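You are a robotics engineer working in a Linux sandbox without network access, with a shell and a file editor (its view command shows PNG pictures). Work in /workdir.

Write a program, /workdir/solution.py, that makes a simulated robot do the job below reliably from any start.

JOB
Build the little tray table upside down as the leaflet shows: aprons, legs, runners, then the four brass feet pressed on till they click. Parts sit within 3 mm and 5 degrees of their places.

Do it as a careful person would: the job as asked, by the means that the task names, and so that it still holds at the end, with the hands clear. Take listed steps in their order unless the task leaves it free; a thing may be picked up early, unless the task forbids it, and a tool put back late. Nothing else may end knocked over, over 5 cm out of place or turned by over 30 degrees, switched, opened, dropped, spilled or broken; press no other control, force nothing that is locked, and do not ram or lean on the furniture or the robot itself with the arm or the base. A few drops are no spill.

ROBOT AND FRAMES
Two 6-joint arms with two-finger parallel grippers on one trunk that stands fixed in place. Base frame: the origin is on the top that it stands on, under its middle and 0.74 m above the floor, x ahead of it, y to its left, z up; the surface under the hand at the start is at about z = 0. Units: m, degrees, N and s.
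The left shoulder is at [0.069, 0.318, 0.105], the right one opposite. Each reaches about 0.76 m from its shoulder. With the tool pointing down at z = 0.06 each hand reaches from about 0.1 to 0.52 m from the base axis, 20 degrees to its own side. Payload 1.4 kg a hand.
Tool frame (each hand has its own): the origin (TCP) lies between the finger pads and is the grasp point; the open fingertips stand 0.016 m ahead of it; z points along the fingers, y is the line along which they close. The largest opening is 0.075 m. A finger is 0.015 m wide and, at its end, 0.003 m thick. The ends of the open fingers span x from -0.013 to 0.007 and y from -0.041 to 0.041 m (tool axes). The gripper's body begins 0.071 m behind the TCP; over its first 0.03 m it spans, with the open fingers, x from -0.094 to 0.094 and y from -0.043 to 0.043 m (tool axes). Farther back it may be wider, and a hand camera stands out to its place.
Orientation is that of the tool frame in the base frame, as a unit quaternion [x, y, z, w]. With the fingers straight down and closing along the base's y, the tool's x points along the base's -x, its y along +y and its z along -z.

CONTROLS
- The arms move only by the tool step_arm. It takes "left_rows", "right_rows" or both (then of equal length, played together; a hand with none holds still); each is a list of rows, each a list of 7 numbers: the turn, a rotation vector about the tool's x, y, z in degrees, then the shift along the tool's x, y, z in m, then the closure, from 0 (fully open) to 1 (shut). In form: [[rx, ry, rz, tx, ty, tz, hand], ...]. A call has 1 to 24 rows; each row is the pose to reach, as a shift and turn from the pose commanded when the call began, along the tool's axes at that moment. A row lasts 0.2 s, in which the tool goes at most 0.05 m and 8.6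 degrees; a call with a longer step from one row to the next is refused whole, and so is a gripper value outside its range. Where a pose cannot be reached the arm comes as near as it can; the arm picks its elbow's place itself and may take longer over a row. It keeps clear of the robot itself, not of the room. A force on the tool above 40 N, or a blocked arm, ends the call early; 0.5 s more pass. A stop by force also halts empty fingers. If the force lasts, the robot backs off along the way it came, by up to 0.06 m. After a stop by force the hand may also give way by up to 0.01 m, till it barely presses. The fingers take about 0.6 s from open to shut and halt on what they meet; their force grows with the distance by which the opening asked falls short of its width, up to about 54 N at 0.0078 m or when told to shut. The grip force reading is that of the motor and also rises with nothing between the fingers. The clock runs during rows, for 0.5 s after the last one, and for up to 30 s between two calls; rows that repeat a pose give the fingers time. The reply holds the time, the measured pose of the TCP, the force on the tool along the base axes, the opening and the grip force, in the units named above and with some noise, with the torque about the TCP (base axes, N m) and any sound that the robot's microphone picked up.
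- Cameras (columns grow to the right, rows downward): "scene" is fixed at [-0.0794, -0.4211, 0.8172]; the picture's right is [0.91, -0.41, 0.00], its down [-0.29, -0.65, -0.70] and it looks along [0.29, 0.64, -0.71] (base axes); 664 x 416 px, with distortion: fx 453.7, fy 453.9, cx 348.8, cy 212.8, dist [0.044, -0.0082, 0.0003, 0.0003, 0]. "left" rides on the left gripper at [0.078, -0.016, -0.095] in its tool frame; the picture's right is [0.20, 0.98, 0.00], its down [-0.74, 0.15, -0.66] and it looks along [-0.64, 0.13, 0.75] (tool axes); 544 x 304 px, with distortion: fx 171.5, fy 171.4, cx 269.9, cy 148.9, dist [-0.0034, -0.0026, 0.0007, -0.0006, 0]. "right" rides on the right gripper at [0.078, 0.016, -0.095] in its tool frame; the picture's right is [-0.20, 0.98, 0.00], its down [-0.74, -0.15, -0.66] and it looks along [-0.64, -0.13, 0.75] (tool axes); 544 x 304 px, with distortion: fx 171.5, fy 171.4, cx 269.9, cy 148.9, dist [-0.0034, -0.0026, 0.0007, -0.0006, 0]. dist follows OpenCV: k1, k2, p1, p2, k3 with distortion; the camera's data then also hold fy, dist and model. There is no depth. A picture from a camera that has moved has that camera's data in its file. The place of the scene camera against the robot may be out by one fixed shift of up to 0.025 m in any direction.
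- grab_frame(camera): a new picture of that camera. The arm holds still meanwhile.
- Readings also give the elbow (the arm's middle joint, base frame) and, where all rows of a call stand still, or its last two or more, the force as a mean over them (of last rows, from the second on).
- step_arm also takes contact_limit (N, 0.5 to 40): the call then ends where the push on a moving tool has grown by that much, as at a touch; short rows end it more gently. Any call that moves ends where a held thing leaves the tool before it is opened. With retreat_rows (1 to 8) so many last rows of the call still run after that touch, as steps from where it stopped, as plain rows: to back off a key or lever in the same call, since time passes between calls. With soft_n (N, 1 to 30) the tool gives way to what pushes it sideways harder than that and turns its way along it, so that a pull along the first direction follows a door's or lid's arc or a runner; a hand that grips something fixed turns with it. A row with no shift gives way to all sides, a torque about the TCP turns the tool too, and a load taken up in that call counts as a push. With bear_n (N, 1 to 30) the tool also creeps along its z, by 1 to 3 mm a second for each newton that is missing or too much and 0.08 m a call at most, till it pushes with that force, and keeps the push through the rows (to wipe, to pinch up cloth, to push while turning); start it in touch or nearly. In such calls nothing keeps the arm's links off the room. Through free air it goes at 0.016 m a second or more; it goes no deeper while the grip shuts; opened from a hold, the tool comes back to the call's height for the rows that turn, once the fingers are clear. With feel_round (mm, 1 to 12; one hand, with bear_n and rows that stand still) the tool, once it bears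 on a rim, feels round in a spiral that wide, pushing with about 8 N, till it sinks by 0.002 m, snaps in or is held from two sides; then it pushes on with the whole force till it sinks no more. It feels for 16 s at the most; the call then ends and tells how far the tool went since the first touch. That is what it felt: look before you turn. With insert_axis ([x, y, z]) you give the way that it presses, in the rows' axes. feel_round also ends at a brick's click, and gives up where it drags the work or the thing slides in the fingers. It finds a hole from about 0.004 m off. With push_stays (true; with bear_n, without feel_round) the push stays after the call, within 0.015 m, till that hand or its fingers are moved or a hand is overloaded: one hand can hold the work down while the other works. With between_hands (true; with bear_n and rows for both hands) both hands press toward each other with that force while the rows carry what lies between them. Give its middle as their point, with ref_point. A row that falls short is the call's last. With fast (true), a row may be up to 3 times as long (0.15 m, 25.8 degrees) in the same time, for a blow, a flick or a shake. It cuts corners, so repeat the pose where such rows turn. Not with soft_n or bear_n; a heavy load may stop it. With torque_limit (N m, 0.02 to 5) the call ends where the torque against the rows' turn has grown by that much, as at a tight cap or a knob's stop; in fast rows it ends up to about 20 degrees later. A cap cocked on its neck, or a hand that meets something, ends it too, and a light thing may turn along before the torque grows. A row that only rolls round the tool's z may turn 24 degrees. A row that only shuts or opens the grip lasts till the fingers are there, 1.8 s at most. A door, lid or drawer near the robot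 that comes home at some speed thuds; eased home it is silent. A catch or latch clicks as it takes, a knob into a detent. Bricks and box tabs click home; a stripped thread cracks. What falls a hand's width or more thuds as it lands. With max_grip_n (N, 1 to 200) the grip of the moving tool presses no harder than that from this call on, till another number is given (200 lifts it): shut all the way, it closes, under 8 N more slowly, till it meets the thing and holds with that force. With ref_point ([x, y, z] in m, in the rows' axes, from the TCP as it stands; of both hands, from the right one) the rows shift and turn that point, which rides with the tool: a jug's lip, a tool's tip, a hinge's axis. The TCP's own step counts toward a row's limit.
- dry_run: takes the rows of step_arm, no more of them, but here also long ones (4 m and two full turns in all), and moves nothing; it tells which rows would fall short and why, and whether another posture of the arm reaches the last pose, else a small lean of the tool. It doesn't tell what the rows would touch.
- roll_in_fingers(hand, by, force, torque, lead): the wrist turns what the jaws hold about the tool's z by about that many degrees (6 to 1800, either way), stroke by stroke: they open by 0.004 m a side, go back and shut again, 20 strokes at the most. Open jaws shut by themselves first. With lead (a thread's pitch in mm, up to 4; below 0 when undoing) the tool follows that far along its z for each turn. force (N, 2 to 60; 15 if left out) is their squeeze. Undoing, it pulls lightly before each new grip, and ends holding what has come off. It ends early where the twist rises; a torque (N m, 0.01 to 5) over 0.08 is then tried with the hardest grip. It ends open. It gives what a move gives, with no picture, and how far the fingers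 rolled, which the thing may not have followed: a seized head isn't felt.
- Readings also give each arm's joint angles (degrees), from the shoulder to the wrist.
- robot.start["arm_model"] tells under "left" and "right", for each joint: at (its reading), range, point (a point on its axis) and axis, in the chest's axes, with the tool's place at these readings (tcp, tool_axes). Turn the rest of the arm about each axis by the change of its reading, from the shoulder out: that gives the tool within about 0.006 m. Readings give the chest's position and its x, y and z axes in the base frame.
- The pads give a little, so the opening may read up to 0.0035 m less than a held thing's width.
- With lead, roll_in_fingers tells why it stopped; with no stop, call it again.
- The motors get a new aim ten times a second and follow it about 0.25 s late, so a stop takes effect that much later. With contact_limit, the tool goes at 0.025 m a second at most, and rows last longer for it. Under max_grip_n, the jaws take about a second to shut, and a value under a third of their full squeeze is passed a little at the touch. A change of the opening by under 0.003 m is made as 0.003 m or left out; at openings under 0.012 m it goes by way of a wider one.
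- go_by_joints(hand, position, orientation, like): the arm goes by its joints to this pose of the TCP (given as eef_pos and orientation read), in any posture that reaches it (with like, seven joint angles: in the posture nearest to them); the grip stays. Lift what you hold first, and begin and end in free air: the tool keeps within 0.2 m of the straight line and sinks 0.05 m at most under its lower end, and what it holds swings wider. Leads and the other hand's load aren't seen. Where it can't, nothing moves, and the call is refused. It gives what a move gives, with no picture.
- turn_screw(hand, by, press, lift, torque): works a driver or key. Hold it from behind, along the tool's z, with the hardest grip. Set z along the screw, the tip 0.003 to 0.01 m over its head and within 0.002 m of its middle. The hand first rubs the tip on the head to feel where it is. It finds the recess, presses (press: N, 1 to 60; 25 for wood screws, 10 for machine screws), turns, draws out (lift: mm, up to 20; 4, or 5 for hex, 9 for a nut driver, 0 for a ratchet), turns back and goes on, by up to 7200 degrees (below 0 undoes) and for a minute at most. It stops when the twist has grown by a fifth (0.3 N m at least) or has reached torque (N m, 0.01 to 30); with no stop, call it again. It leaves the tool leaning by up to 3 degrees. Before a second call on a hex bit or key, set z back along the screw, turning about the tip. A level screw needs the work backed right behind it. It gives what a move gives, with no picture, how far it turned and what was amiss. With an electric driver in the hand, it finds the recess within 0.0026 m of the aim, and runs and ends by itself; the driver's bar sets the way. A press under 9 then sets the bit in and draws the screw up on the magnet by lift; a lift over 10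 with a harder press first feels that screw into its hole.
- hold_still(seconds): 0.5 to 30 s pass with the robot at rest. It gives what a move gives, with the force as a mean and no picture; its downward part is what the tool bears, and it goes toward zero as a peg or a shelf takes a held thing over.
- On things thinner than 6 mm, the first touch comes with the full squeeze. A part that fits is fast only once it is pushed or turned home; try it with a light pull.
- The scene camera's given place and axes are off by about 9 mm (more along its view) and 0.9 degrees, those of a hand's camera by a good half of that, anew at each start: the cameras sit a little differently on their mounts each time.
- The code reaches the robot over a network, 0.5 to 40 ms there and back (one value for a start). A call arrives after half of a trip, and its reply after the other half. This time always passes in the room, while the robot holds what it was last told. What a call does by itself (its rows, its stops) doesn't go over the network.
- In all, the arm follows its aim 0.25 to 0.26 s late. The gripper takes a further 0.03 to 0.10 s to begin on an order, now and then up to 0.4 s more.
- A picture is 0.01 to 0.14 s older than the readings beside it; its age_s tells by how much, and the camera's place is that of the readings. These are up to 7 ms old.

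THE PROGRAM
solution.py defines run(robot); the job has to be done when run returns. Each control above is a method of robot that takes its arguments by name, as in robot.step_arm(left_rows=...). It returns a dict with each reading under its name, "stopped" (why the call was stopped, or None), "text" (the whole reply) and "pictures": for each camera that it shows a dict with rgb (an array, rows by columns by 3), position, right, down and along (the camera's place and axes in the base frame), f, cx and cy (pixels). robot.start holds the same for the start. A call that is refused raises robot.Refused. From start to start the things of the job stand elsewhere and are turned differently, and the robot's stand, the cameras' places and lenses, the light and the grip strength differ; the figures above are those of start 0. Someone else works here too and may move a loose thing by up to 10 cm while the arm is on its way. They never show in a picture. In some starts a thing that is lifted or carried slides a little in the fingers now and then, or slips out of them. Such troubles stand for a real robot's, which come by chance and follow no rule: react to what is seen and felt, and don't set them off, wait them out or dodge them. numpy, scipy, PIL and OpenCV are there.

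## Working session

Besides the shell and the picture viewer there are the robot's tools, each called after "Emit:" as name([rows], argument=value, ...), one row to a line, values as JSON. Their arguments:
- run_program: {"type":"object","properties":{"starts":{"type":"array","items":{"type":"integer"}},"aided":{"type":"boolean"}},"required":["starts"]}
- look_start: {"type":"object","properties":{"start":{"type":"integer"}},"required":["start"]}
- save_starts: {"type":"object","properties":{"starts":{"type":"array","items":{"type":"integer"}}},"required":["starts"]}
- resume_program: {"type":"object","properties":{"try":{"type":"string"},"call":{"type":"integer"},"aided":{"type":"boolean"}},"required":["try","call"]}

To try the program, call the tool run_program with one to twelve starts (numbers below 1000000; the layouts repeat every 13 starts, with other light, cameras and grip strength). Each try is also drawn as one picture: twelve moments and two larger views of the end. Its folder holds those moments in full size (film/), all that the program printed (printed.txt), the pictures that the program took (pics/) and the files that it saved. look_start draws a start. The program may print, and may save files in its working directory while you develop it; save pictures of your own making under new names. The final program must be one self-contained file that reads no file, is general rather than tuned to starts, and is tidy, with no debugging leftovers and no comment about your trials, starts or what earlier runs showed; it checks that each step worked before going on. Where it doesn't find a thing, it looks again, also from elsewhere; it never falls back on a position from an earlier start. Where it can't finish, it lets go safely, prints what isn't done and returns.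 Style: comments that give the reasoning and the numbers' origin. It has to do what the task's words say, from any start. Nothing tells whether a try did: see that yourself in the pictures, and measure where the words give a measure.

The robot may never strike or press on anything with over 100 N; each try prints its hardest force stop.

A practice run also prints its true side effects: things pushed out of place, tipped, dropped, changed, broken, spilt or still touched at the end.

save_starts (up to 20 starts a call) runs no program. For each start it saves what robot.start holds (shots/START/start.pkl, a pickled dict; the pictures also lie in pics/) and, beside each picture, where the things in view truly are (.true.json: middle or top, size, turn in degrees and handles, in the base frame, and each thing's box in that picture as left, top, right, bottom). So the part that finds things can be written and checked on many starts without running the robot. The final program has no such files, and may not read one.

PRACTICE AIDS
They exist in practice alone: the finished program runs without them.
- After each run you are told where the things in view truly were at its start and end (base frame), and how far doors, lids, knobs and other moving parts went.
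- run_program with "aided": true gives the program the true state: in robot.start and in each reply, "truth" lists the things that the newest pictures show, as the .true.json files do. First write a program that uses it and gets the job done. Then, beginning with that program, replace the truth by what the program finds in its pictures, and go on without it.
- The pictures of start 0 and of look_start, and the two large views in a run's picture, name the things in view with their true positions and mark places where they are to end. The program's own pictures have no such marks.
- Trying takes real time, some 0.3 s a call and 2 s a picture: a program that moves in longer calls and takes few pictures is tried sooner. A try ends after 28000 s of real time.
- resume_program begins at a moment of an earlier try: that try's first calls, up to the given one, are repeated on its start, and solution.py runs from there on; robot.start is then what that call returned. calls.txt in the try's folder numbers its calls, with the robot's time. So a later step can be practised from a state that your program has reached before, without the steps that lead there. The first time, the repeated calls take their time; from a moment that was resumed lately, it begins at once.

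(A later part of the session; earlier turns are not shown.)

```bash
cd /workdir; cat src/a_geometry.py src/b_shapes.py
```

```text
"""Build the little tray table upside down: aprons, legs, runners, feet.

The joint readings are off by up to 2 cm while the parts fit to 0.6 mm, so everything is measured
with the hand cameras.  Outline models of the parts are fitted to the pictures, and one Kalman
filter keeps the poses of the parts together with the errors of both arms.  A part is picked by
sight, measured in the fingers, lined up over its place by sight and eased in with a small wiggle.

Units: m, rad.  Poses are 4 x 4 matrices; small changes of a pose are twists (turn, shift).
"""
import contextlib
import copy
import functools
import itertools

import cv2
import numpy as np
from scipy.spatial.transform import Rotation

DEG, MM = np.pi / 180, 1e-3
X, Y, Z = 0, 1, 2
UP = np.array([0.0, 0.0, 1.0])


# ------------------------------------------------------------------------------------ geometry

def turn(axis, angle):
    """The pose(s) turned by angle about a coordinate axis."""
    angle = np.asarray(angle, float)
    T = np.zeros(angle.shape + (4, 4)) + np.eye(4)
    i, j = (axis + 1) % 3, (axis + 2) % 3
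    T[..., i, i] = T[..., j, j] = np.cos(angle)
    T[..., j, i] = np.sin(angle)
    T[..., i, j] = -np.sin(angle)
    return T


def shift(x=0.0, y=0.0, z=0.0):
    """The pose(s) shifted along the coordinate axes."""
    T = np.zeros(np.broadcast(x, y, z).shape + (4, 4)) + np.eye(4)
    T[..., 0, 3], T[..., 1, 3], T[..., 2, 3] = x, y, z
    return T


def inv(T):
    U = T.copy()
    U[..., :3, :3] = np.swapaxes(T[..., :3, :3], -1, -2)
    U[..., :3, 3:] = -U[..., :3, :3] @ T[..., :3, 3:]
    return U


def carry(T, points):
    """Points (n x 3) of a frame, as seen from outside when the frame has the pose(s) T."""
    return points @ np.swapaxes(T[..., :3, :3], -1, -2) + T[..., None, :3, 3]


def delta(twist_):
    T = shift(*twist_[3:])
    T[:3, :3] = cv2.Rodrigues(np.array(twist_[:3], float))[0]
    return T


def twist(T):
    return np.r_[cv2.Rodrigues(np.array(T[:3, :3]))[0].ravel(), T[:3, 3]]


def adjoint(T):
    """Takes a twist in the frame T to the same twist in the outer frame."""
    A = np.zeros((6, 6))
    A[:3, :3] = A[3:, 3:] = T[:3, :3]
    A[3:, :3] = np.cross(T[:3, 3], T[:3, :3].T).T
    return A


def spread(degrees, millimetres):
    """The covariance of a twist with these standard deviations (one or three of each)."""
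    return np.diag(np.r_[np.multiply(degrees, [DEG] * 3), np.multiply(millimetres, [MM] * 3)] ** 2)


def norm(v):
    return np.linalg.norm(v, axis=-1)


def unit(v):
    return v / (norm(v)[..., None] + 1e-12)


def ramp(value, low, high):
    return np.clip((value - low) / (high - low), 0, 1)


def grid(*axes):
    """All combinations of the given values, one to a row."""
    return np.stack(np.meshgrid(*axes, indexing="ij"), -1).reshape(-1, len(axes)).astype(float)


class Boxes:
    """Boxes in space, each a pose and its three half sizes."""

    def __init__(self, boxes):
        self.boxes = boxes
        self.into = inv(np.array([pose for pose, _ in boxes]).reshape(-1, 4, 4))
        self.half = np.array([half for _, half in boxes]).reshape(-1, 1, 3)

    def distance(self, points):
        """From each box (first axis) to each point; below zero inside it."""
        d = np.abs(carry(self.into, points.reshape(-1, 3))) - self.half
        x, y, z = np.moveaxis(d, -1, 0)
        outside = np.sqrt(np.maximum(x, 0) ** 2 + np.maximum(y, 0) ** 2 + np.maximum(z, 0) ** 2)
        return (outside + np.minimum(np.maximum(np.maximum(x, y), z), 0)).reshape(len(d), *points.shape[:-1])

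    def near(self, balls, reach):
        """Those of the boxes that may come within reach of these balls (centre and radius)."""
        points = balls.reshape(-1, 4)[:, :3]
        cells = np.unique(np.rint(points / 0.04).astype(np.int16).copy().view("i2,i2,i2")).view(np.int16)
        close = self.distance(cells.reshape(-1, 3) * 0.04).min(1) < reach + 0.035 + balls[..., 3].max()
        return Boxes([box for box, keep in zip(self.boxes, close) if keep])

    def hide(self, eye, points, grow):
        """Which points have a box, grown on all sides, between them and the eye."""
        start = carry(self.into, eye[None])
        way = carry(self.into, points) - start + 1e-12
        a, b = (-self.half - grow - start) / way, (self.half + grow - start) / way
        enter, leave = np.minimum(a, b).max(-1), np.maximum(a, b).min(-1)
        return ((enter < leave) & (enter < 1) & (leave > 0)).any(0)


# ---------------------------------------------------------------------------------- kinematics
# The six joints are counted alike for both arms: swing, shoulder, elbow, wrist pitch, wrist roll
# and spin.  Link lengths and ranges are those of robot.start["arm_model"].

SIDES = {"left": 1, "right": -1}
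UPPER_ARM, FOREARM, WRIST = 0.264, (0.245, 0.06), 0.074
FINGERS_DOWN = turn(Y, np.pi)
FLANGE_TO_TOOL = FINGERS_DOWN @ shift(0.044, 0, 0.1663)
LINKS = [np.eye(4), shift(0.02), shift(z=UPPER_ARM) @ turn(Y, -np.pi / 2),
         shift(FOREARM[0], 0, FOREARM[1]) @ turn(Y, -np.pi / 2), shift(z=-WRIST), np.eye(4)]
JOINT_AXES = [Z, Y, Y, Y, X, Z]
# The ranges, cut down to where the arm is neither stretched nor folded nor pointing backward.
LOWEST = np.array([-115, -55, 37, -86, -70, -116]) * DEG
HIGHEST = np.array([115, 85, 165, 86, 70, 116]) * DEG


def arm_base(side):
    return shift(0.06, 0.3 * SIDES[side], 0.105)


def chain(base, q):
    """The frames of the six joints and of the tool for joint angles q (... x 6)."""
    frames, T = [], base
    for k in range(6):
        T = T @ LINKS[k] @ turn(JOINT_AXES[k], q[..., k])
        frames.append(T)
    return frames + [T @ FLANGE_TO_TOOL]


def solve(base, tool):
    """The joint angles for tool pose(s), elbow up.  Out of reach they are out of range."""
    flange = inv(base) @ tool @ inv(FLANGE_TO_TOOL)
    x, y, z = np.moveaxis(flange[..., :3, 3], -1, 0)
    swing = np.arctan2(y, x)
    R = turn(Z, -swing) @ flange
    pitch = np.arctan2(R[..., 0, 2], R[..., 2, 2])
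    roll = np.arcsin(np.clip(-R[..., 1, 2], -1, 1))
    spin = np.arctan2(R[..., 1, 0], R[..., 1, 1])
    out, up = np.hypot(x, y) - 0.02 + WRIST * np.sin(pitch), z + WRIST * np.cos(pitch)
    d, a, b = np.hypot(out, up), UPPER_ARM, np.hypot(*FOREARM)
    shoulder = np.arctan2(out, up) - np.arccos(np.clip((d * d + a * a - b * b) / (2 * a * d), -1, 1))
    elbow = np.arccos(np.clip((d * d - a * a - b * b) / (2 * a * b), -1, 1)) + np.arctan2(FOREARM[1], FOREARM[0])
    return np.stack([swing, shoulder, elbow, pitch + np.pi - shoulder - elbow, roll, spin], -1)


def joint_twists(frames):
    """The twist (in the base frame, 6 x 6, a column each) that one radian of each joint gives."""
    axes = np.array([T[:3, axis] for T, axis in zip(frames, JOINT_AXES)])
    points = np.array([T[:3, 3] for T in frames[:6]])
    return np.vstack([axes.T, np.cross(points, axes).T])


def weight_torques(frames):
    """What the arm's weight does to each joint (N m); the masses are rough, only the form counts."""
    twists, torques = joint_twists(frames), np.zeros(6)
    for link, kg, point in ((1, 1.3, (0, 0, 0.13)), (2, 1.4, (0.16, 0, 0.04)), (5, 1.0, (0, 0, -0.046))):
        x, y, _ = carry(frames[link], np.array([point]))[0]
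        torques[:link + 1] -= 9.81 * kg * (twists[0] * y - twists[1] * x + twists[5])[:link + 1]
    return torques


# -------------------------------------------------------------------------------------- shapes
# All sizes were measured from close pictures of the parts.  A part's origin is the middle of its
# underside, x runs along it (for a leg, along its slot) and z is up as it will sit in the table.

DARK_WOOD, LIGHT_WOOD, BRASS, BAMBOO, PAPER, RIM, SHADE = range(7)
# How log(red, green, blue) changes on stepping over an edge, out of each of these.
STEP_OFF = np.array([(-0.5, 0.9, 0), (0, -1, 1), (0, -1, 1), (0, -1, 1), (0.5, 0, -1), (-0.6, -0.4, 0), (0.6, 0.4, 0)])
ANY_CHANGE = (0, 0, 0)
PART_TINTS = (LIGHT_WOOD, DARK_WOOD, BRASS)


class Shape:
    """A thing's edges as sample points (for fitting) and its bulk as boxes (for hiding and hitting)."""

    def __init__(self, name, tint, step=3 * MM):
        self.name, self.tint, self.colour, self.step = name, tint, STEP_OFF[tint], step
        self.boxes, self.cores = [], []      # cores lie inside it and hide its own far edges
        self.deck = None                     # half length, half width and height of a face that parts stand on
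        self.sharp = np.zeros((0, 5, 3))     # point, direction, the two faces' normals, colour rule
        self.smooth = np.zeros((0, 2))       # radius and height on a round shaft along z

    def box(self, half_x, half_y, low, high, x=0.0, y=0.0):
        self.boxes.append((shift(x, y, (low + high) / 2), (half_x, half_y, (high - low) / 2)))

    @property
    def middle(self):
        return shift(z=max(centre[Z, 3] + half[Z] for centre, half in self.boxes) / 2)

    @property
    def turned_over(self):
        return self.middle @ turn(X, np.pi) @ inv(self.middle)

    def edge(self, a, b, face, other_face, colour=None):
        """A straight edge between two faces.  With a colour rule of its own it is a hollow's rim."""
        a, b = np.array(a, float), np.array(b, float)
        count = max(1, int(norm(b - a) / self.step))
        rule = ANY_CHANGE if colour is None else colour
        rows = [[a + (b - a) * (k + 0.5) / count, unit(b - a), face, other_face, rule] for k in range(count)]
        self.sharp = np.concatenate([self.sharp, rows])

    def loop(self, corners, height, face, hollow=False):
        """The level edges round a polygon that is listed counterclockwise."""
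        corners = [np.array([x, y, height]) for x, y in corners]
        for a, b in zip(corners, corners[1:] + corners[:1]):
            wall = np.cross(unit(b - a), UP)
            self.edge(a, b, face * UP, wall, STEP_OFF[SHADE] if hollow else None)

    def ring(self, radius, height, face, x=0.0, count=16, hollow=False):
        # The sides of a polygon drawn round the circle touch it at their middles.
        angles = np.arange(count) * 2 * np.pi / count
        radius /= np.cos(np.pi / count)
        self.loop(list(zip(x + radius * np.cos(angles), radius * np.sin(angles))), height, face, hollow)

    def posts(self, half_x, half_y, low, high):
        for sx, sy in grid((1, -1), (1, -1)):
            self.edge((sx * half_x, sy * half_y, low), (sx * half_x, sy * half_y, high), (sx, 0, 0), (0, sy, 0))

    def edges(self, eye):
        """Points, directions, outward normals, colour rules and trust of the edges that face the eye."""
        point, along, face, other, rule = np.moveaxis(self.sharp, 1, 0)
        sight = unit(eye - point)
        a, b = (sight * face).sum(1), (sight * other).sum(1)
        rim = rule.any(1)
        front, back = np.maximum(a, b), np.minimum(a, b)
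        # A face seen almost edge-on is too thin for its inner edge to be told from the outer one,
        # and it mirrors the bench, so that the outer one is doubtful too.
        seen = np.where(rim, a > 0.15, (front > 0) & ((back <= 0) | (back > 0.1)))
        trust = np.where(~rim & (front < 0.12), 0.2, 1)[seen]
        outward = np.where(rim[:, None], other, face + other)
        rule = np.where((~rim & (back <= 0))[:, None], self.colour, rule)
        found = [np.stack([point, along, outward, rule], 1)[seen]]
        radius, height = self.smooth.T
        off_axis = np.hypot(eye[X], eye[Y])
        if len(radius) and off_axis > 3 * radius.max():
            for side in (1, -1):
                angle = np.arctan2(eye[Y], eye[X]) + side * np.arccos(radius / off_axis)
                out = np.c_[np.cos(angle), np.sin(angle), 0 * angle]
                found.append(np.stack([out * radius[:, None] + UP * height[:, None],
                                       0 * out + UP, out, 0 * out + self.colour], 1))
        found = np.concatenate(found)
        return *np.moveaxis(found, 1, 0), np.r_[trust, np.ones(len(found) - len(trust))]


def rectangle(half_x, half_y, x=0.0, y=0.0):
    return [(x + half_x, y - half_y), (x + half_x, y + half_y), (x - half_x, y + half_y), (x - half_x, y - half_y)]


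TOP_HEIGHT, GROOVE_DEPTH = 0.018, 0.007
APRON_HEIGHT, LEG_SHOULDER, LEG_HEIGHT, RUNNER_HEIGHT, FOOT_HEIGHT = 0.032, 0.096, 0.117, 0.012, 0.013
LEG_X, LEG_Y, SHORT_APRON_X = 0.082, 0.066, 0.108       # the places in the top's frame


def top_shape():
    shape = Shape("top", DARK_WOOD)
    shape.box(0.13, 0.095, 0, TOP_HEIGHT)
    shape.deck = (0.13, 0.095, TOP_HEIGHT)
    half = [(0.13, -0.08), (0.13, 0.08), (0.115, 0.095), (-0.115, 0.095)]
    outline = half + [(-x, -y) for x, y in half]
    shape.loop(outline, TOP_HEIGHT, 1)
    groove, pocket = 0.0046, 0.0117
    near, far = LEG_X - pocket, LEG_X + pocket
    half = [(near, -groove), (near, -pocket), (far, -pocket), (far, -groove), (0.1006, -groove)]
    half += [(x, -y) for x, y in half[::-1]]
    for side in (1, -1):
        shape.loop([(s * x, s * y + side * LEG_Y) for s in (1, -1) for x, y in half], TOP_HEIGHT, 1, hollow=True)
        shape.loop(rectangle(groove, 0.0586, x=side * SHORT_APRON_X), TOP_HEIGHT, 1, hollow=True)
    return shape


def apron_shape(name, half_length, scallop):
    """A board whose upper edge has three scallops of that length between two flat ends."""
    shape, half = Shape(name, LIGHT_WOOD, 2.5 * MM), 0.004
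    shape.box(half_length, half, 0, APRON_HEIGHT)
    shape.loop(rectangle(half_length, half), 0, -1)
    shape.posts(half_length, half, 0, APRON_HEIGHT)
    x = np.arange(0.5, 15.1) / 10
    profile = np.c_[x * scallop, 0.028 - np.where(x < 0.5, 0.006, 0.004) * np.abs(np.cos(np.pi * x))]
    profile = np.r_[profile, [(1.5 * scallop + 0.002, APRON_HEIGHT), (half_length, APRON_HEIGHT)]]
    for end in (1, -1):
        for (xa, za), (xb, zb) in zip(profile, profile[1:]):
            for side in (1, -1):
                shape.edge((end * xa, side * half, za), (end * xb, side * half, zb),
                           unit(np.array([end * (za - zb), 0, xb - xa])), (0, side, 0))
        for x, face in ((half_length, (end, 0, 0)), (profile[-2, 0], (-0.9 * end, 0, 0.45))):
            shape.edge((end * x, -half, APRON_HEIGHT), (end * x, half, APRON_HEIGHT), UP, face)
        shape.cores.append((shift(end * (half_length + profile[-2, 0]) / 2, 0, 0.016),
                            ((half_length - profile[-2, 0]) / 2 - MM, half - MM / 2, 0.015)))
    return shape


def leg_shape():
    shape, half, slot, block = Shape("leg", DARK_WOOD, 2.5 * MM), 0.011, 0.0046, 0.043
    shape.box(half, half, 0, block)
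    shape.box(0.009, 0.009, block, LEG_SHOULDER)
    shape.box(0.005, 0.005, LEG_SHOULDER, LEG_HEIGHT)
    shape.cores = [(shift(z=z) @ turn(Z, angle), (r, r, h)) for angle in np.array([0, 30, 60]) * DEG
                   for z, r, h in ((0.069, 0.006, 0.026), (0.105, 0.003, 0.0105))]
    shape.posts(half, half, 0, block)
    shape.loop(rectangle(half, half), block, 1)
    for side in (1, -1):
        shape.edge((-half, side * half, 0), (half, side * half, 0), -UP, (0, side, 0))
        for end in (1, -1):
            x, y = end * half, side * slot
            shape.edge((x, y, 0), (x, side * half, 0), -UP, (end, 0, 0))
            shape.edge((x, y, 0), (x, y, 0.032), (end, 0, 0), (0, -side, 0))
    shape.ring(0.009, LEG_SHOULDER, 1)
    shape.ring(0.0042, LEG_HEIGHT - 0.0006, 1, count=10)        # the middle of the peg's chamfer
    shape.smooth = np.array([(0.009, z * MM) for z in (50, 53, 56, 59, 69, 72, 75, 78, 88, 91, 93)]
                            + [(0.0048, z * MM) for z in range(99, 115, 2)])
    return shape


def runner_shape():
    shape = Shape("runner", LIGHT_WOOD)
    shape.box(0.088, 0.012, 0, RUNNER_HEIGHT)
    shape.posts(0.088, 0.012, 0, RUNNER_HEIGHT)
    for height, face in ((0, -1), (RUNNER_HEIGHT, 1)):
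        shape.loop(rectangle(0.088, 0.012), height, face)
        for end in (1, -1):
            shape.ring(0.0058, height, face, x=end * LEG_Y, count=20, hollow=True)
    return shape


def foot_shape():
    shape = Shape("foot", BRASS)
    shape.box(0.009, 0.009, 0, FOOT_HEIGHT)
    shape.ring(0.009, 0, -1, count=24)
    shape.ring(0.0086, FOOT_HEIGHT - 0.0004, 1, count=24)       # the middle of the rounded edge
    shape.ring(0.005, 0, -1, count=12, hollow=True)
    shape.smooth = np.array([(0.009, z * MM) for z in (1.5, 3.5, 5.5, 7.5, 9.5)])
    return shape


def tray_shape(name, half_length, racks):
    """A rim, two bearers for a runner, and racks; each is half length, half width, height, x and y."""
    shape = Shape(name, RIM, 6 * MM)
    shape.deck = (half_length, 0.128, 0.005)
    bars = [bar for side in (1, -1) for bar in ((half_length, 0.002, 0.013, 0, side * 0.128),
                                                (0.002, 0.128, 0.013, side * half_length, 0),
                                                (0.004, 0.022, 0.013, side * 0.04, -0.09))]
    for half_x, half_y, height, x, y in bars + racks:
        shape.box(half_x, half_y, 0, height, x, y)
        # Its top is lighter than its sides; the rim's rounded corners are left out.
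        ends = [half - 0.01 * (half > 0.1) for half in (half_x, half_y)]
        shape.loop(rectangle(*ends, x, y)[::-1], height, 1, hollow=True)
    return shape


def leaflet_shape():
    """A tent of card whose faces lean by 20 degrees.  The origin is 3 cm behind the foot of its front."""
    shape = Shape("leaflet", PAPER, 10 * MM)
    shape.box(0.21, 0.03, 0, MM)
    front = shift(y=-0.03) @ turn(X, -20 * DEG)
    shape.boxes += [(front @ shift(0, 0.04, 0.141), (0.21, 0.04, 0.141)), (shift(y=0.12), (0.21, 0.1, 0.14))]
    corners = carry(front, np.array([(-0.21, 0, 0.282), (-0.21, 0, 0), (0.21, 0, 0), (0.21, 0, 0.282)]))
    for a, b in zip(corners, corners[1:]):
        shape.edge(a, b, -front[:3, Y], front[:3, Y] + 0.01 * np.cross(front[:3, Y], unit(b - a)))
    return shape


def basket_shape():
    """The basket with its heap of cloth, which is only in the way."""
    shape = Shape("basket", BAMBOO)
    shape.box(0.125, 0.125, 0, 0.035)
    shape.box(0.09, 0.09, 0, 0.07)
    return shape


def fingers_shape(width):
    """The outline of the open fingers as the hand's own camera sees it, in the tool frame."""
    shape = Shape("fingers", SHADE)
    outer = [(5.8, 3.05, 14.8), (5.9, 7.7, -11.6), (5.8, 21.3, -43.9)]
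    inner = [(2.0, 0.1, 16.1), (-5.6, 0.2, 16.0), (-18.4, 0.1, 1.5), (-55.9, 2.7, -39.5)]
    for side, (line, out) in itertools.product((1, -1), ((outer, 1), (inner, -1))):
        line = (np.array(line) * MM + (0, width / 2, 0)) * (1, side, 1)
        for a, b in zip(line, line[1:]):
            shape.edge(a, b, (1, 0, 0), (0, side * out, 0), STEP_OFF[SHADE])
    return shape


def gripper_hulls(width):
    """Convex pieces that together cover the gripper in its camera's picture."""
    tip = [(6, 0, 16), (6, 3, 16), (-6, 0, 16), (-6, 3, 16)]
    knee = [(6, 0, -12), (6, 8, -12), (-31, 0, -12)]
    root = [(6, 0, -48), (6, 24, -48), (6, 24, -69), (6, 0, -69), (-83, 2, -69)]
    hulls = [grid((-0.09, 0.007), (-0.05, 0.05), (-0.0605, -0.11))]
    for side, piece in itertools.product((1, -1), (tip + knee, knee + root)):
        hulls.append((np.array(piece) * MM + (0, width / 2, 0)) * (1, side, 1))
    return hulls


TOP, LEG, RUNNER, FOOT = top_shape(), leg_shape(), runner_shape(), foot_shape()
# A fallen leg may lie on the top, which has its colour, so any edge counts for it.
FALLEN_LEG = copy.copy(LEG)
FALLEN_LEG.colour = ANY_CHANGE
LEAFLET, BASKET = leaflet_shape(), basket_shape()
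LEG_TRAY = tray_shape("leg tray", 0.143, [(0.128, 0.004, 0.023, 0, 0.065)])
APRON_TRAY = tray_shape("apron tray", 0.123, [(0.03, 0.003, 0.015, 0, slot + side) for slot, side in
                                              grid((-0.04, 0.005, 0.05, 0.095), (0.0075, -0.0075))])
LONG_APRON, SHORT_APRON = apron_shape("long apron", 0.1, 0.0427), apron_shape("short apron", 0.058, 0.028)
```

```bash
cd /workdir; cat src/c_vision.py src/d_filter.py
```

```text
# ------------------------------------------------------------------------------ fitting outlines

EDGE_STEP = 0.08        # a step in log colour that is as likely an edge as grain
EDGE_ERROR = 0.6        # px; well above the scatter of single points, since neighbours err alike


def chroma(rgb):
    """Log of red over green, of green over blue, and of green."""
    log = np.log(rgb + 8)
    return np.stack([log[..., 0] - log[..., 1], log[..., 1] - log[..., 2], log[..., 1]], -1)


class View:
    """A hand camera's picture, with the joint angles and the opening at which it was taken."""

    def __init__(self, picture, arm, width):
        self.arm, self.width = arm, width
        self.lens = (picture["f"], picture["fy"], picture["cx"], picture["cy"], *picture["dist"][:4])
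        self.q = solve(arm_base(arm.side), camera_pose(picture) @ inv(arm.nominal_mount))
        self.rgb = cv2.GaussianBlur(np.asarray(picture["rgb"], np.float32), (0, 0), 0.6)
        self.open = np.zeros(self.rgb.shape[:2], np.uint8)
        self.open[2:-2, 2:-2] = 1

    def mask_gripper(self):
        covered = np.zeros_like(self.open)
        for hull in gripper_hulls(self.width):
            pixels = self.project(carry(inv(self.arm.mount()), hull))
            cv2.fillConvexPoly(covered, cv2.convexHull(np.rint(pixels).astype(np.int32)), 1)
        self.open[cv2.dilate(covered, np.ones((5, 5))) > 0] = 0

    def project(self, points):
        f, fy, cx, cy, k1, k2, p1, p2 = self.lens
        depth = np.maximum(points[..., 2], 1e-3)
        x, y = points[..., 0] / depth, points[..., 1] / depth
        r = np.minimum(x * x + y * y, 4)
        radial = 1 + k1 * r + k2 * r * r
        return np.stack([f * (x * radial + 2 * p1 * x * y + p2 * (r + 2 * x * x)) + cx,
                         fy * (y * radial + p1 * (r + 2 * y * y) + 2 * p2 * x * y) + cy], -1)

    def shows(self, pixels):
        rows, columns = self.open.shape
        return self.open[np.clip(pixels[..., 1] + 0.5, 0, rows - 1).astype(int),
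                         np.clip(pixels[..., 0] + 0.5, 0, columns - 1).astype(int)] > 0

    def colours(self, pixels):
        return cv2.remap(self.rgb, pixels.astype(np.float32), None, cv2.INTER_LINEAR,
                         borderMode=cv2.BORDER_REPLICATE)

    def tints(self):
        """How much each pixel looks like dark wood, light wood, brass, bamboo, paper and a rim, from 0 to 1.

        Colours are taken relative to the bench, which cancels the camera's cast.  As (u, v) the first
        five then measure about (0.32, 0.1), (0.15, 0.27), (0.13, 0.6), (0.04, 0.22) and (-0.12, -0.22).
        The trays have nearly the bench's colour, but their rims show as fine light lines.
        """
        u, v, light = np.moveaxis(chroma(self.rgb) - self.arm.bench_colour, -1, 0)
        red = ramp(u - 0.6 * v, 0.06, 0.18)
        return np.stack([red * ramp(v, -0.3, -0.15),
                         ramp(u + 0.6 * v, 0.08, 0.22) * ramp(u - 0.3 * v, 0, 0.04) * (1 - red),
                         ramp(v - 1.7 * u, 0.1, 0.3) * ramp(v, 0.2, 0.45),
                         ramp(v - 1.7 * u, 0.05, 0.12) * ramp(v, 0.08, 0.16),
                         ramp(-v, 0.08, 0.18) * ramp(-u, 0, 0.06) * ramp(light, -0.3, 0),
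                         ramp(light - cv2.GaussianBlur(light, (0, 0), 2), 0, 0.1) * ramp(-u, -0.08, -0.02)], -1).astype(np.float16)

    def roughness(self):
        """Fine detail within dark wood, from 0 to 1.  Only that sets a leg off from the smooth top."""
        light = np.log(self.rgb[..., 0] + self.rgb[..., 1] + 8)
        detail = np.abs(cv2.GaussianBlur(light, (0, 0), 0.7) - cv2.GaussianBlur(light, (0, 0), 1.6))
        within = cv2.erode(np.uint8(self.tints[..., DARK_WOOD] > 0.1), np.ones((5, 5)))
        return np.float16(within * cv2.GaussianBlur(ramp(detail, 0.005, 0.02), (0, 0), 1))


def camera_pose(picture):
    u, _, v = np.linalg.svd(np.array([picture["right"], picture["down"], picture["along"]]).T)
    T = shift(*picture["position"])
    T[:3, :3] = u @ v
    return T


class Outline:
    """A shape's edge points as they fall in a view when it has the pose T in the camera's frame."""

    def __init__(self, view, shape, T, hiders):
        eye = inv(T)[:3, 3]
        point, along, outward, rule, trust = shape.edges(eye)
        seen = carry(T, point)
        pixel = view.project(seen)
        keep = (seen[:, 2] > 0.02) & view.shows(pixel) & ~hiders.hide(np.zeros(3), seen, 1.8 * MM)
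        keep &= ~Boxes(shape.cores).hide(eye, point, 0)
        point, along, outward, seen = point[keep], along[keep], outward[keep], seen[keep]
        self.view, self.pixel, self.rule, self.trust = view, pixel[keep], rule[keep], trust[keep]
        rate = np.stack([view.project(seen + T[:3, k] * 1e-5) - self.pixel for k in range(3)], -1) * 1e5
        normal = unit(np.einsum("nij,nj->ni", rate, along))[:, ::-1] * (1, -1)
        slope = np.einsum("ni,nij->nj", normal, rate)
        sign = np.where((slope * outward).sum(1) < 0, -1, 1)[:, None]
        self.normal = normal * sign
        self.jacobian = np.c_[np.cross(point, slope), slope] * sign     # px outward for a twist

    def __len__(self):
        return len(self.pixel)

    def scan(self, reach):
        """Across each point: offsets in half pixels, colours there, edge strength, and what is in sight."""
        offsets = np.arange(-reach - 1, reach + 1.01, 0.5)
        pixels = self.pixel[:, None] + self.normal[:, None] * offsets[:, None]
        aside = self.normal[:, None, ::-1] * (1, -1)
        colour = sum(self.view.colours(pixels + k * aside) for k in (-1, 0, 1)) / 3
        log = np.log(colour + 8)
        step = log[:, 4:] - log[:, :-4]
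        # An edge that isn't of the expected colour still counts a little: glare hides colours.
        ruled = self.rule.any(1)[:, None]
        strength = np.maximum(np.einsum("nsk,nk->ns", step, self.rule), norm(step) * np.where(ruled, 0.1, 0.3))
        return offsets[2:-2], colour, strength, self.view.shows(pixels[:, 2:-2])

    def nearest_edges(self, reach):
        """The offset to the best edge within reach of each point, to a fraction of a pixel, and its weight."""
        offsets, colour, strength, _ = self.scan(reach + 1)
        # Blur is symmetric in light, not in grey levels; the power 1.5 leaves the least bias.
        light = colour ** 1.5
        change, mean = light[:, 3:-1] - light[:, 1:-3], unit(light.mean(1))[:, None]
        # A soft shadow beside an edge changes only the brightness, so a change of hue counts more.
        slope = norm(change - 0.6 * (change * mean).sum(-1, keepdims=True) * mean)
        strength = strength * peaks(slope)
        best = np.clip((strength * np.exp(-(offsets / reach) ** 2)).argmax(1), 1, len(offsets) - 2)
        rows = np.arange(len(self))
        before, at, after = (slope[rows, best + k] for k in (-1, 0, 1))
        between = np.clip((before - after) / (2 * (before - 2 * at + after) - 1e-9), -0.6, 0.6)
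        return offsets[best] + 0.5 * between, belief(strength[rows, best])


def peaks(values):
    found = np.zeros(values.shape, bool)
    found[:, 1:-1] = (values[:, 1:-1] >= values[:, 2:]) & (values[:, 1:-1] > values[:, :-2])
    return found


def belief(strength):
    return strength ** 2 / (strength ** 2 + EDGE_STEP ** 2)


def search(outlines, expected, cov, rng):
    """The twist that lays most of the outlines on edges, by hill climbing from many draws of the prior."""
    J, information = np.vstack([outline.jacobian for outline in outlines]), np.linalg.inv(cov)
    reach = int(np.clip(3 * np.sqrt(np.median(((J @ cov) * J).sum(1))) + 3, 4, 45))
    (offsets, *_), _, strength, in_sight = zip(*(outline.scan(reach) for outline in outlines))
    strength, in_sight = np.vstack(strength), np.vstack(in_sight)
    strength = strength * peaks(strength) * in_sight
    best, trust = np.argsort(-strength, 1)[:, :8], np.concatenate([outline.trust for outline in outlines])
    weight, place = belief(np.take_along_axis(strength, best, 1)) * trust[:, None], offsets[best]
    draws = expected + rng.standard_normal((160, 6)) @ np.linalg.cholesky(cov).T
    draws[0] = 0
    products, rows = (J[:, :, None] * J[:, None]).reshape(-1, 36), np.arange(len(J))
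    for blur in [b for b in (4, 2, 1) if b <= reach / 2]:
        pull = weight[:, None] * np.exp(-0.5 * ((offsets[:, None] - place[:, None]) / blur) ** 2)
        goal, pull = np.take_along_axis(place, pull.argmax(2), 1), pull.max(2)
        pull[:, [0, -1]] = 0
        for step in range(5):
            at = np.clip(np.rint((draws @ J.T + reach) * 2), 0, 4 * reach).astype(int)
            w = pull[rows, at] * 0.3 / blur ** 2
            if step < 4:
                pulled = (w * goal[rows, at]) @ J + information @ expected
                draws = np.linalg.solve((w @ products).reshape(-1, 6, 6) + information, pulled[..., None])[..., 0]
        off = draws - expected
        score = 0.3 * (pull[rows, at] + 0.3 * ~in_sight[rows, at]).sum(1) - 0.5 * ((off @ information) * off).sum(1)
        draws = draws[np.argsort(-score)[:len(draws) // 2]]
    return draws[0]


class Fit:
    """A shape fitted to a view, starting from the pose expected in the camera's frame and its covariance."""

    FEWEST_POINTS = 12

    def __init__(self, view, shape, expected, cov, hiders):
        self.pose, self.points, self.quality, self.surprise, self.merit = expected, 0, 0.0, 0.0, 0.0
        cov = cov + spread(0.01, 0.01)
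        rng, information = np.random.default_rng(0), np.linalg.inv(cov)
        for reach in (None, None, None, 2, 2, 1.5):
            outline = Outline(view, shape, self.pose, hiders)
            if len(outline) < self.FEWEST_POINTS:
                return
            J, back = outline.jacobian, twist(inv(self.pose) @ expected)
            if reach is None:
                if np.median(((J @ cov) * J).sum(1)) > 0.5 ** 2:
                    self.pose = self.pose @ delta(search([outline], back, cov, rng))
                continue
            offset, weight = outline.nearest_edges(reach)
            x = np.zeros(6)
            for tolerance in (0.6 * reach, 0.4 * reach, 0.5, 0.4):
                w = weight * outline.trust / (1 + ((offset - J @ x) / tolerance) ** 2) ** 2 / EDGE_ERROR ** 2
                self.information = (J.T * w) @ J
                x = np.linalg.solve(self.information + information, (J.T * w) @ offset + information @ back)
            self.pose = self.pose @ delta(x)
        self.outline, self.support = outline, weight * (np.abs(offset - J @ x) < 0.8)
        # Edges within a thing show only where the light happens to set them off, so they count less.
        self.points = len(outline)
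        self.quality = np.average(self.support, weights=np.where(outline.rule.any(1), 1, 0.25) * outline.trust)
        self.change = twist(inv(expected) @ self.pose)
        self.surprise = np.sqrt(self.change @ information @ self.change)
        self.merit = self.quality - 0.005 * self.surprise ** 2
# ---------------------------------------------------------------------------------- the filter

class Filter:
    """One Kalman filter over everything.  Each owner keeps its own mean and a block of the covariance."""

    def __init__(self):
        self.cov, self.owners = np.zeros((0, 0)), []

    def join(self, owner, cov):
        start, count = len(self.cov), len(cov)
        self.cov = np.pad(self.cov, (0, count))
        owner.block = slice(start, start + count)
        self.cov[owner.block, owner.block] = cov
        self.owners.append(owner)

    def leave(self, owner):
        start, count = owner.block.start, owner.block.stop - owner.block.start
        self.cov = np.delete(np.delete(self.cov, owner.block, 0), owner.block, 1)
        self.owners.remove(owner)
        for other in self.owners:
            if other.block.start > start:
                other.block = slice(other.block.start - count, other.block.stop - count)

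    def recast(self, owner, J, cov):
        """The owner's error becomes J times the present state, and a new part of this covariance."""
        self.cov[owner.block] = J @ self.cov
        self.cov[:, owner.block] = self.cov @ J.T
        self.loosen(owner, cov)

    def loosen(self, owner, cov):
        self.cov[owner.block, owner.block] += cov

    def rows(self, *blocks):
        """A Jacobian over the whole state from (owner, its columns) pairs."""
        J = np.zeros((6, len(self.cov)))
        for owner, columns in blocks:
            J[:, owner.block] += columns
        return J

    def update(self, J, expected_cov, change, information):
        """Take in a fit that moved by change from a prior of expected_cov and added this information."""
        gain = self.cov @ J.T
        step = gain @ np.linalg.solve(expected_cov, change)
        self.cov -= gain @ np.linalg.solve(np.eye(6) + information @ expected_cov, information) @ gain.T
        self.cov = (self.cov + self.cov.T) / 2
        for owner in self.owners:
            owner.correct(step[owner.block])


class Thing:
    """Something with a pose: on the bench (no parent), set in the top, or in a hand."""

    def __init__(self, shape, pose, parent=None):
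        self.shape, self.local, self.parent = shape, pose, parent

    def correct(self, step):
        self.local = self.local @ delta(step)

    @property
    def pose(self):
        return self.local if self.parent is None else self.parent.pose @ self.local

    @property
    def fallen(self):
        return self.pose[Z, Z] < np.cos(25 * DEG)

    @property
    def looks(self):
        return FALLEN_LEG if self.shape is LEG and self.fallen else self.shape

    def own(self, cov):
        """A covariance along the base's axes, along the thing's own."""
        into = np.kron(np.eye(2), self.pose[:3, :3].T)
        return into @ cov @ into.T

    def boxes(self, frame=np.eye(4)):
        pose = frame @ self.pose
        return [(pose @ centre, half) for centre, half in self.shape.boxes]


class ArmModel:
    """Where an arm truly is, given its readings.

    Its errors are: offsets of the joints, the stand of its base, the camera's seat on the gripper,
    bending under its weight, and play in the gears, which changes with every move.  Their likely
    sizes were measured on this kind of arm, with its camera against things of known place.
    """

    OFFSET, STAND, SEAT, BEND, PLAY = (slice(6 * k, 6 * k + 6) for k in range(5))
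    PLAY_SIZE = np.array([0.11, 0.03, 0.03, 0.04, 0.05, 0.09]) * DEG

    def __init__(self, side, nominal_mount):
        self.side, self.nominal_mount, self.bench_colour = side, nominal_mount, None
        self.errors = np.zeros(30)
        self.errors[self.STAND][Y] = -0.85 * DEG
        self.errors[self.BEND] = np.array([0, 0.03, 0.05, 0.65, 0.9, 0]) * DEG      # for each N m
        self.q = self.seen_at = np.zeros(6)

    def prior(self):
        return np.diag(np.r_[(np.array([0.6, 0.6, 0.6, 2.5, 1.7, 2.2]) * DEG) ** 2,
                             np.diag(spread(0.35, (11, 3.5, 2.5))), np.diag(spread(0.4, 4.5)),
                             (np.array([0, 0.05, 0.05, 0.3, 0.4, 0]) * DEG) ** 2, self.PLAY_SIZE ** 2])

    def correct(self, step):
        self.errors = self.errors + step

    def base(self):
        return arm_base(self.side) @ delta(self.errors[self.STAND])

    def mount(self):
        return delta(self.errors[self.SEAT]) @ self.nominal_mount

    def misreading(self, q):
        """True joint angles less the read ones."""
        torques = weight_torques(chain(arm_base(self.side), q))
        return self.errors[self.OFFSET] + self.errors[self.BEND] * torques + self.errors[self.PLAY]

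    def tool(self, q):
        return chain(self.base(), q + self.misreading(q))[-1]

    @property
    def pose(self):
        return self.tool(self.q)

    def joints_for(self, tool):
        """The readings at which the tool truly has this pose."""
        true = solve(self.base(), tool)
        return true - self.misreading(true - self.errors[self.OFFSET])

    def camera(self, q):
        """The camera's pose and the twists (base frame) that the arm's errors give it."""
        frames = chain(self.base(), q + self.misreading(q))
        joints = joint_twists(frames)
        columns = np.hstack([joints, adjoint(self.base()), adjoint(frames[-1]),
                             joints * weight_torques(frames), joints])
        return frames[-1] @ self.mount(), columns


class Scene:
    """The arms and the things, and how a picture corrects them."""

    # No picture is trusted beyond this: lenses and models have errors of their own.
    FLOOR = spread(0.03, 0.05)

    def __init__(self, arms):
        self.filter, self.arms, self.things = Filter(), arms, []
        for arm in arms:
            self.filter.join(arm, arm.prior())

    def add(self, shape, pose, cov, parent=None):
        thing = Thing(shape, pose, parent)
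        self.filter.join(thing, cov)
        self.things.append(thing)
        return thing

    def remove(self, thing):
        self.filter.leave(thing)
        self.things.remove(thing)

    @contextlib.contextmanager
    def tentatively(self):
        """Whatever is added or believed in here is forgotten afterward."""
        items = [self, self.filter, *self.filter.owners]
        saved = [{name: copy.copy(value) for name, value in vars(item).items()
                  if isinstance(value, (list, np.ndarray))} for item in items]
        yield
        for item, state in zip(items, saved):
            vars(item).update(state)

    def attach(self, thing, parent, kept=np.eye(6), cov=0.0):
        """Hand a thing over to another parent.  Of its error there, kept stays and cov is added."""
        J = self.rows(thing, 1) + self.rows(parent, -1)
        J = kept @ adjoint(inv(thing.pose)) @ J
        thing.local, thing.parent = inv(parent.pose) @ thing.pose if parent else thing.pose, parent
        self.filter.recast(thing, J, cov)

    def rows(self, owner, sign):
        """The twist (base frame) that the filter's errors give to a thing or to an arm's tool."""
        if owner is None:
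            return self.filter.rows()
        if isinstance(owner, Thing):
            return self.filter.rows((owner, sign * adjoint(owner.pose))) + self.rows(owner.parent, sign)
        columns = owner.camera(owner.q)[1]
        columns[:, owner.SEAT] = 0
        return self.filter.rows((owner, sign * columns))

    def begin(self, view):
        """Before a new view: the play is partly forgotten, the more so the farther the arm has moved."""
        arm, cov = view.arm, self.filter.cov
        kept = 0.8 * np.exp(-np.abs(view.q - arm.seen_at).max() / (10 * DEG))
        play = np.arange(arm.block.start, arm.block.stop)[arm.PLAY]
        cov[play] *= kept
        cov[:, play] *= kept
        cov[play, play] += (1 - kept ** 2) * arm.PLAY_SIZE ** 2
        arm.errors[arm.PLAY] *= kept
        arm.seen_at = view.q

    def expect(self, view, thing):
        """The thing's pose in the camera's frame and its Jacobian over the filter's state."""
        arm = view.arm
        blocks = [(thing, np.eye(6))] if thing in self.things else []
        if thing.parent is arm:
            columns = np.zeros((6, len(arm.errors)))
            columns[:, arm.SEAT] = -adjoint(inv(thing.local))
            return inv(arm.mount()) @ thing.local, self.filter.rows(*blocks, (arm, columns))
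        camera, columns = arm.camera(view.q)
        into = adjoint(inv(thing.pose))
        return inv(camera) @ thing.pose, self.filter.rows(*blocks, (arm, -into @ columns)) + into @ self.rows(thing.parent, 1)

    def ground(self, poses):
        """The height at which things would stand there: on the bench, in a tray or on the top."""
        heights = np.zeros(poses.shape[:-2])
        for thing in self.things:
            if thing.shape.deck:
                within = (np.abs((inv(thing.pose) @ poses)[..., :2, 3]) < thing.shape.deck[:2]).all(-1)
                heights = np.maximum(heights, within * thing.shape.deck[Z])
        return heights

    def hiders(self, view, thing):
        into = inv(view.arm.camera(view.q)[0])
        return Boxes([box for other in self.things if other is not thing for box in other.boxes(into)])

    def fit(self, view, thing, extra=0.0):
        """Fit without believing it yet; extra is the covariance of a move that the thing may have made."""
        expected, J = self.expect(view, thing)
        cov = J @ self.filter.cov @ J.T + self.FLOOR + extra
        fit = Fit(view, thing.looks, expected, cov, self.hiders(view, thing))
        fit.thing, fit.rows, fit.cov, fit.extra = thing, J, cov, extra
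        return fit

    def believe(self, fit):
        if np.any(fit.extra):
            self.filter.loosen(fit.thing, fit.extra)
        self.filter.update(fit.rows, fit.cov, fit.change, fit.information)

    def observe(self, view, thing, move=None, quality=0.4, only_moves=False):
        """Fit the thing and believe the fit if it is good.  A move is assumed only if it fits clearly better."""
        fit = still = self.fit(view, thing)
        if move is not None and fit.merit < 0.85:
            moved = self.fit(view, thing, move)
            if moved.merit > fit.merit + 0.1:
                fit = moved
        fit.good = fit.quality >= quality and fit.surprise < 6
        if fit.good and not (only_moves and fit is still):
            self.believe(fit)
        return fit
```

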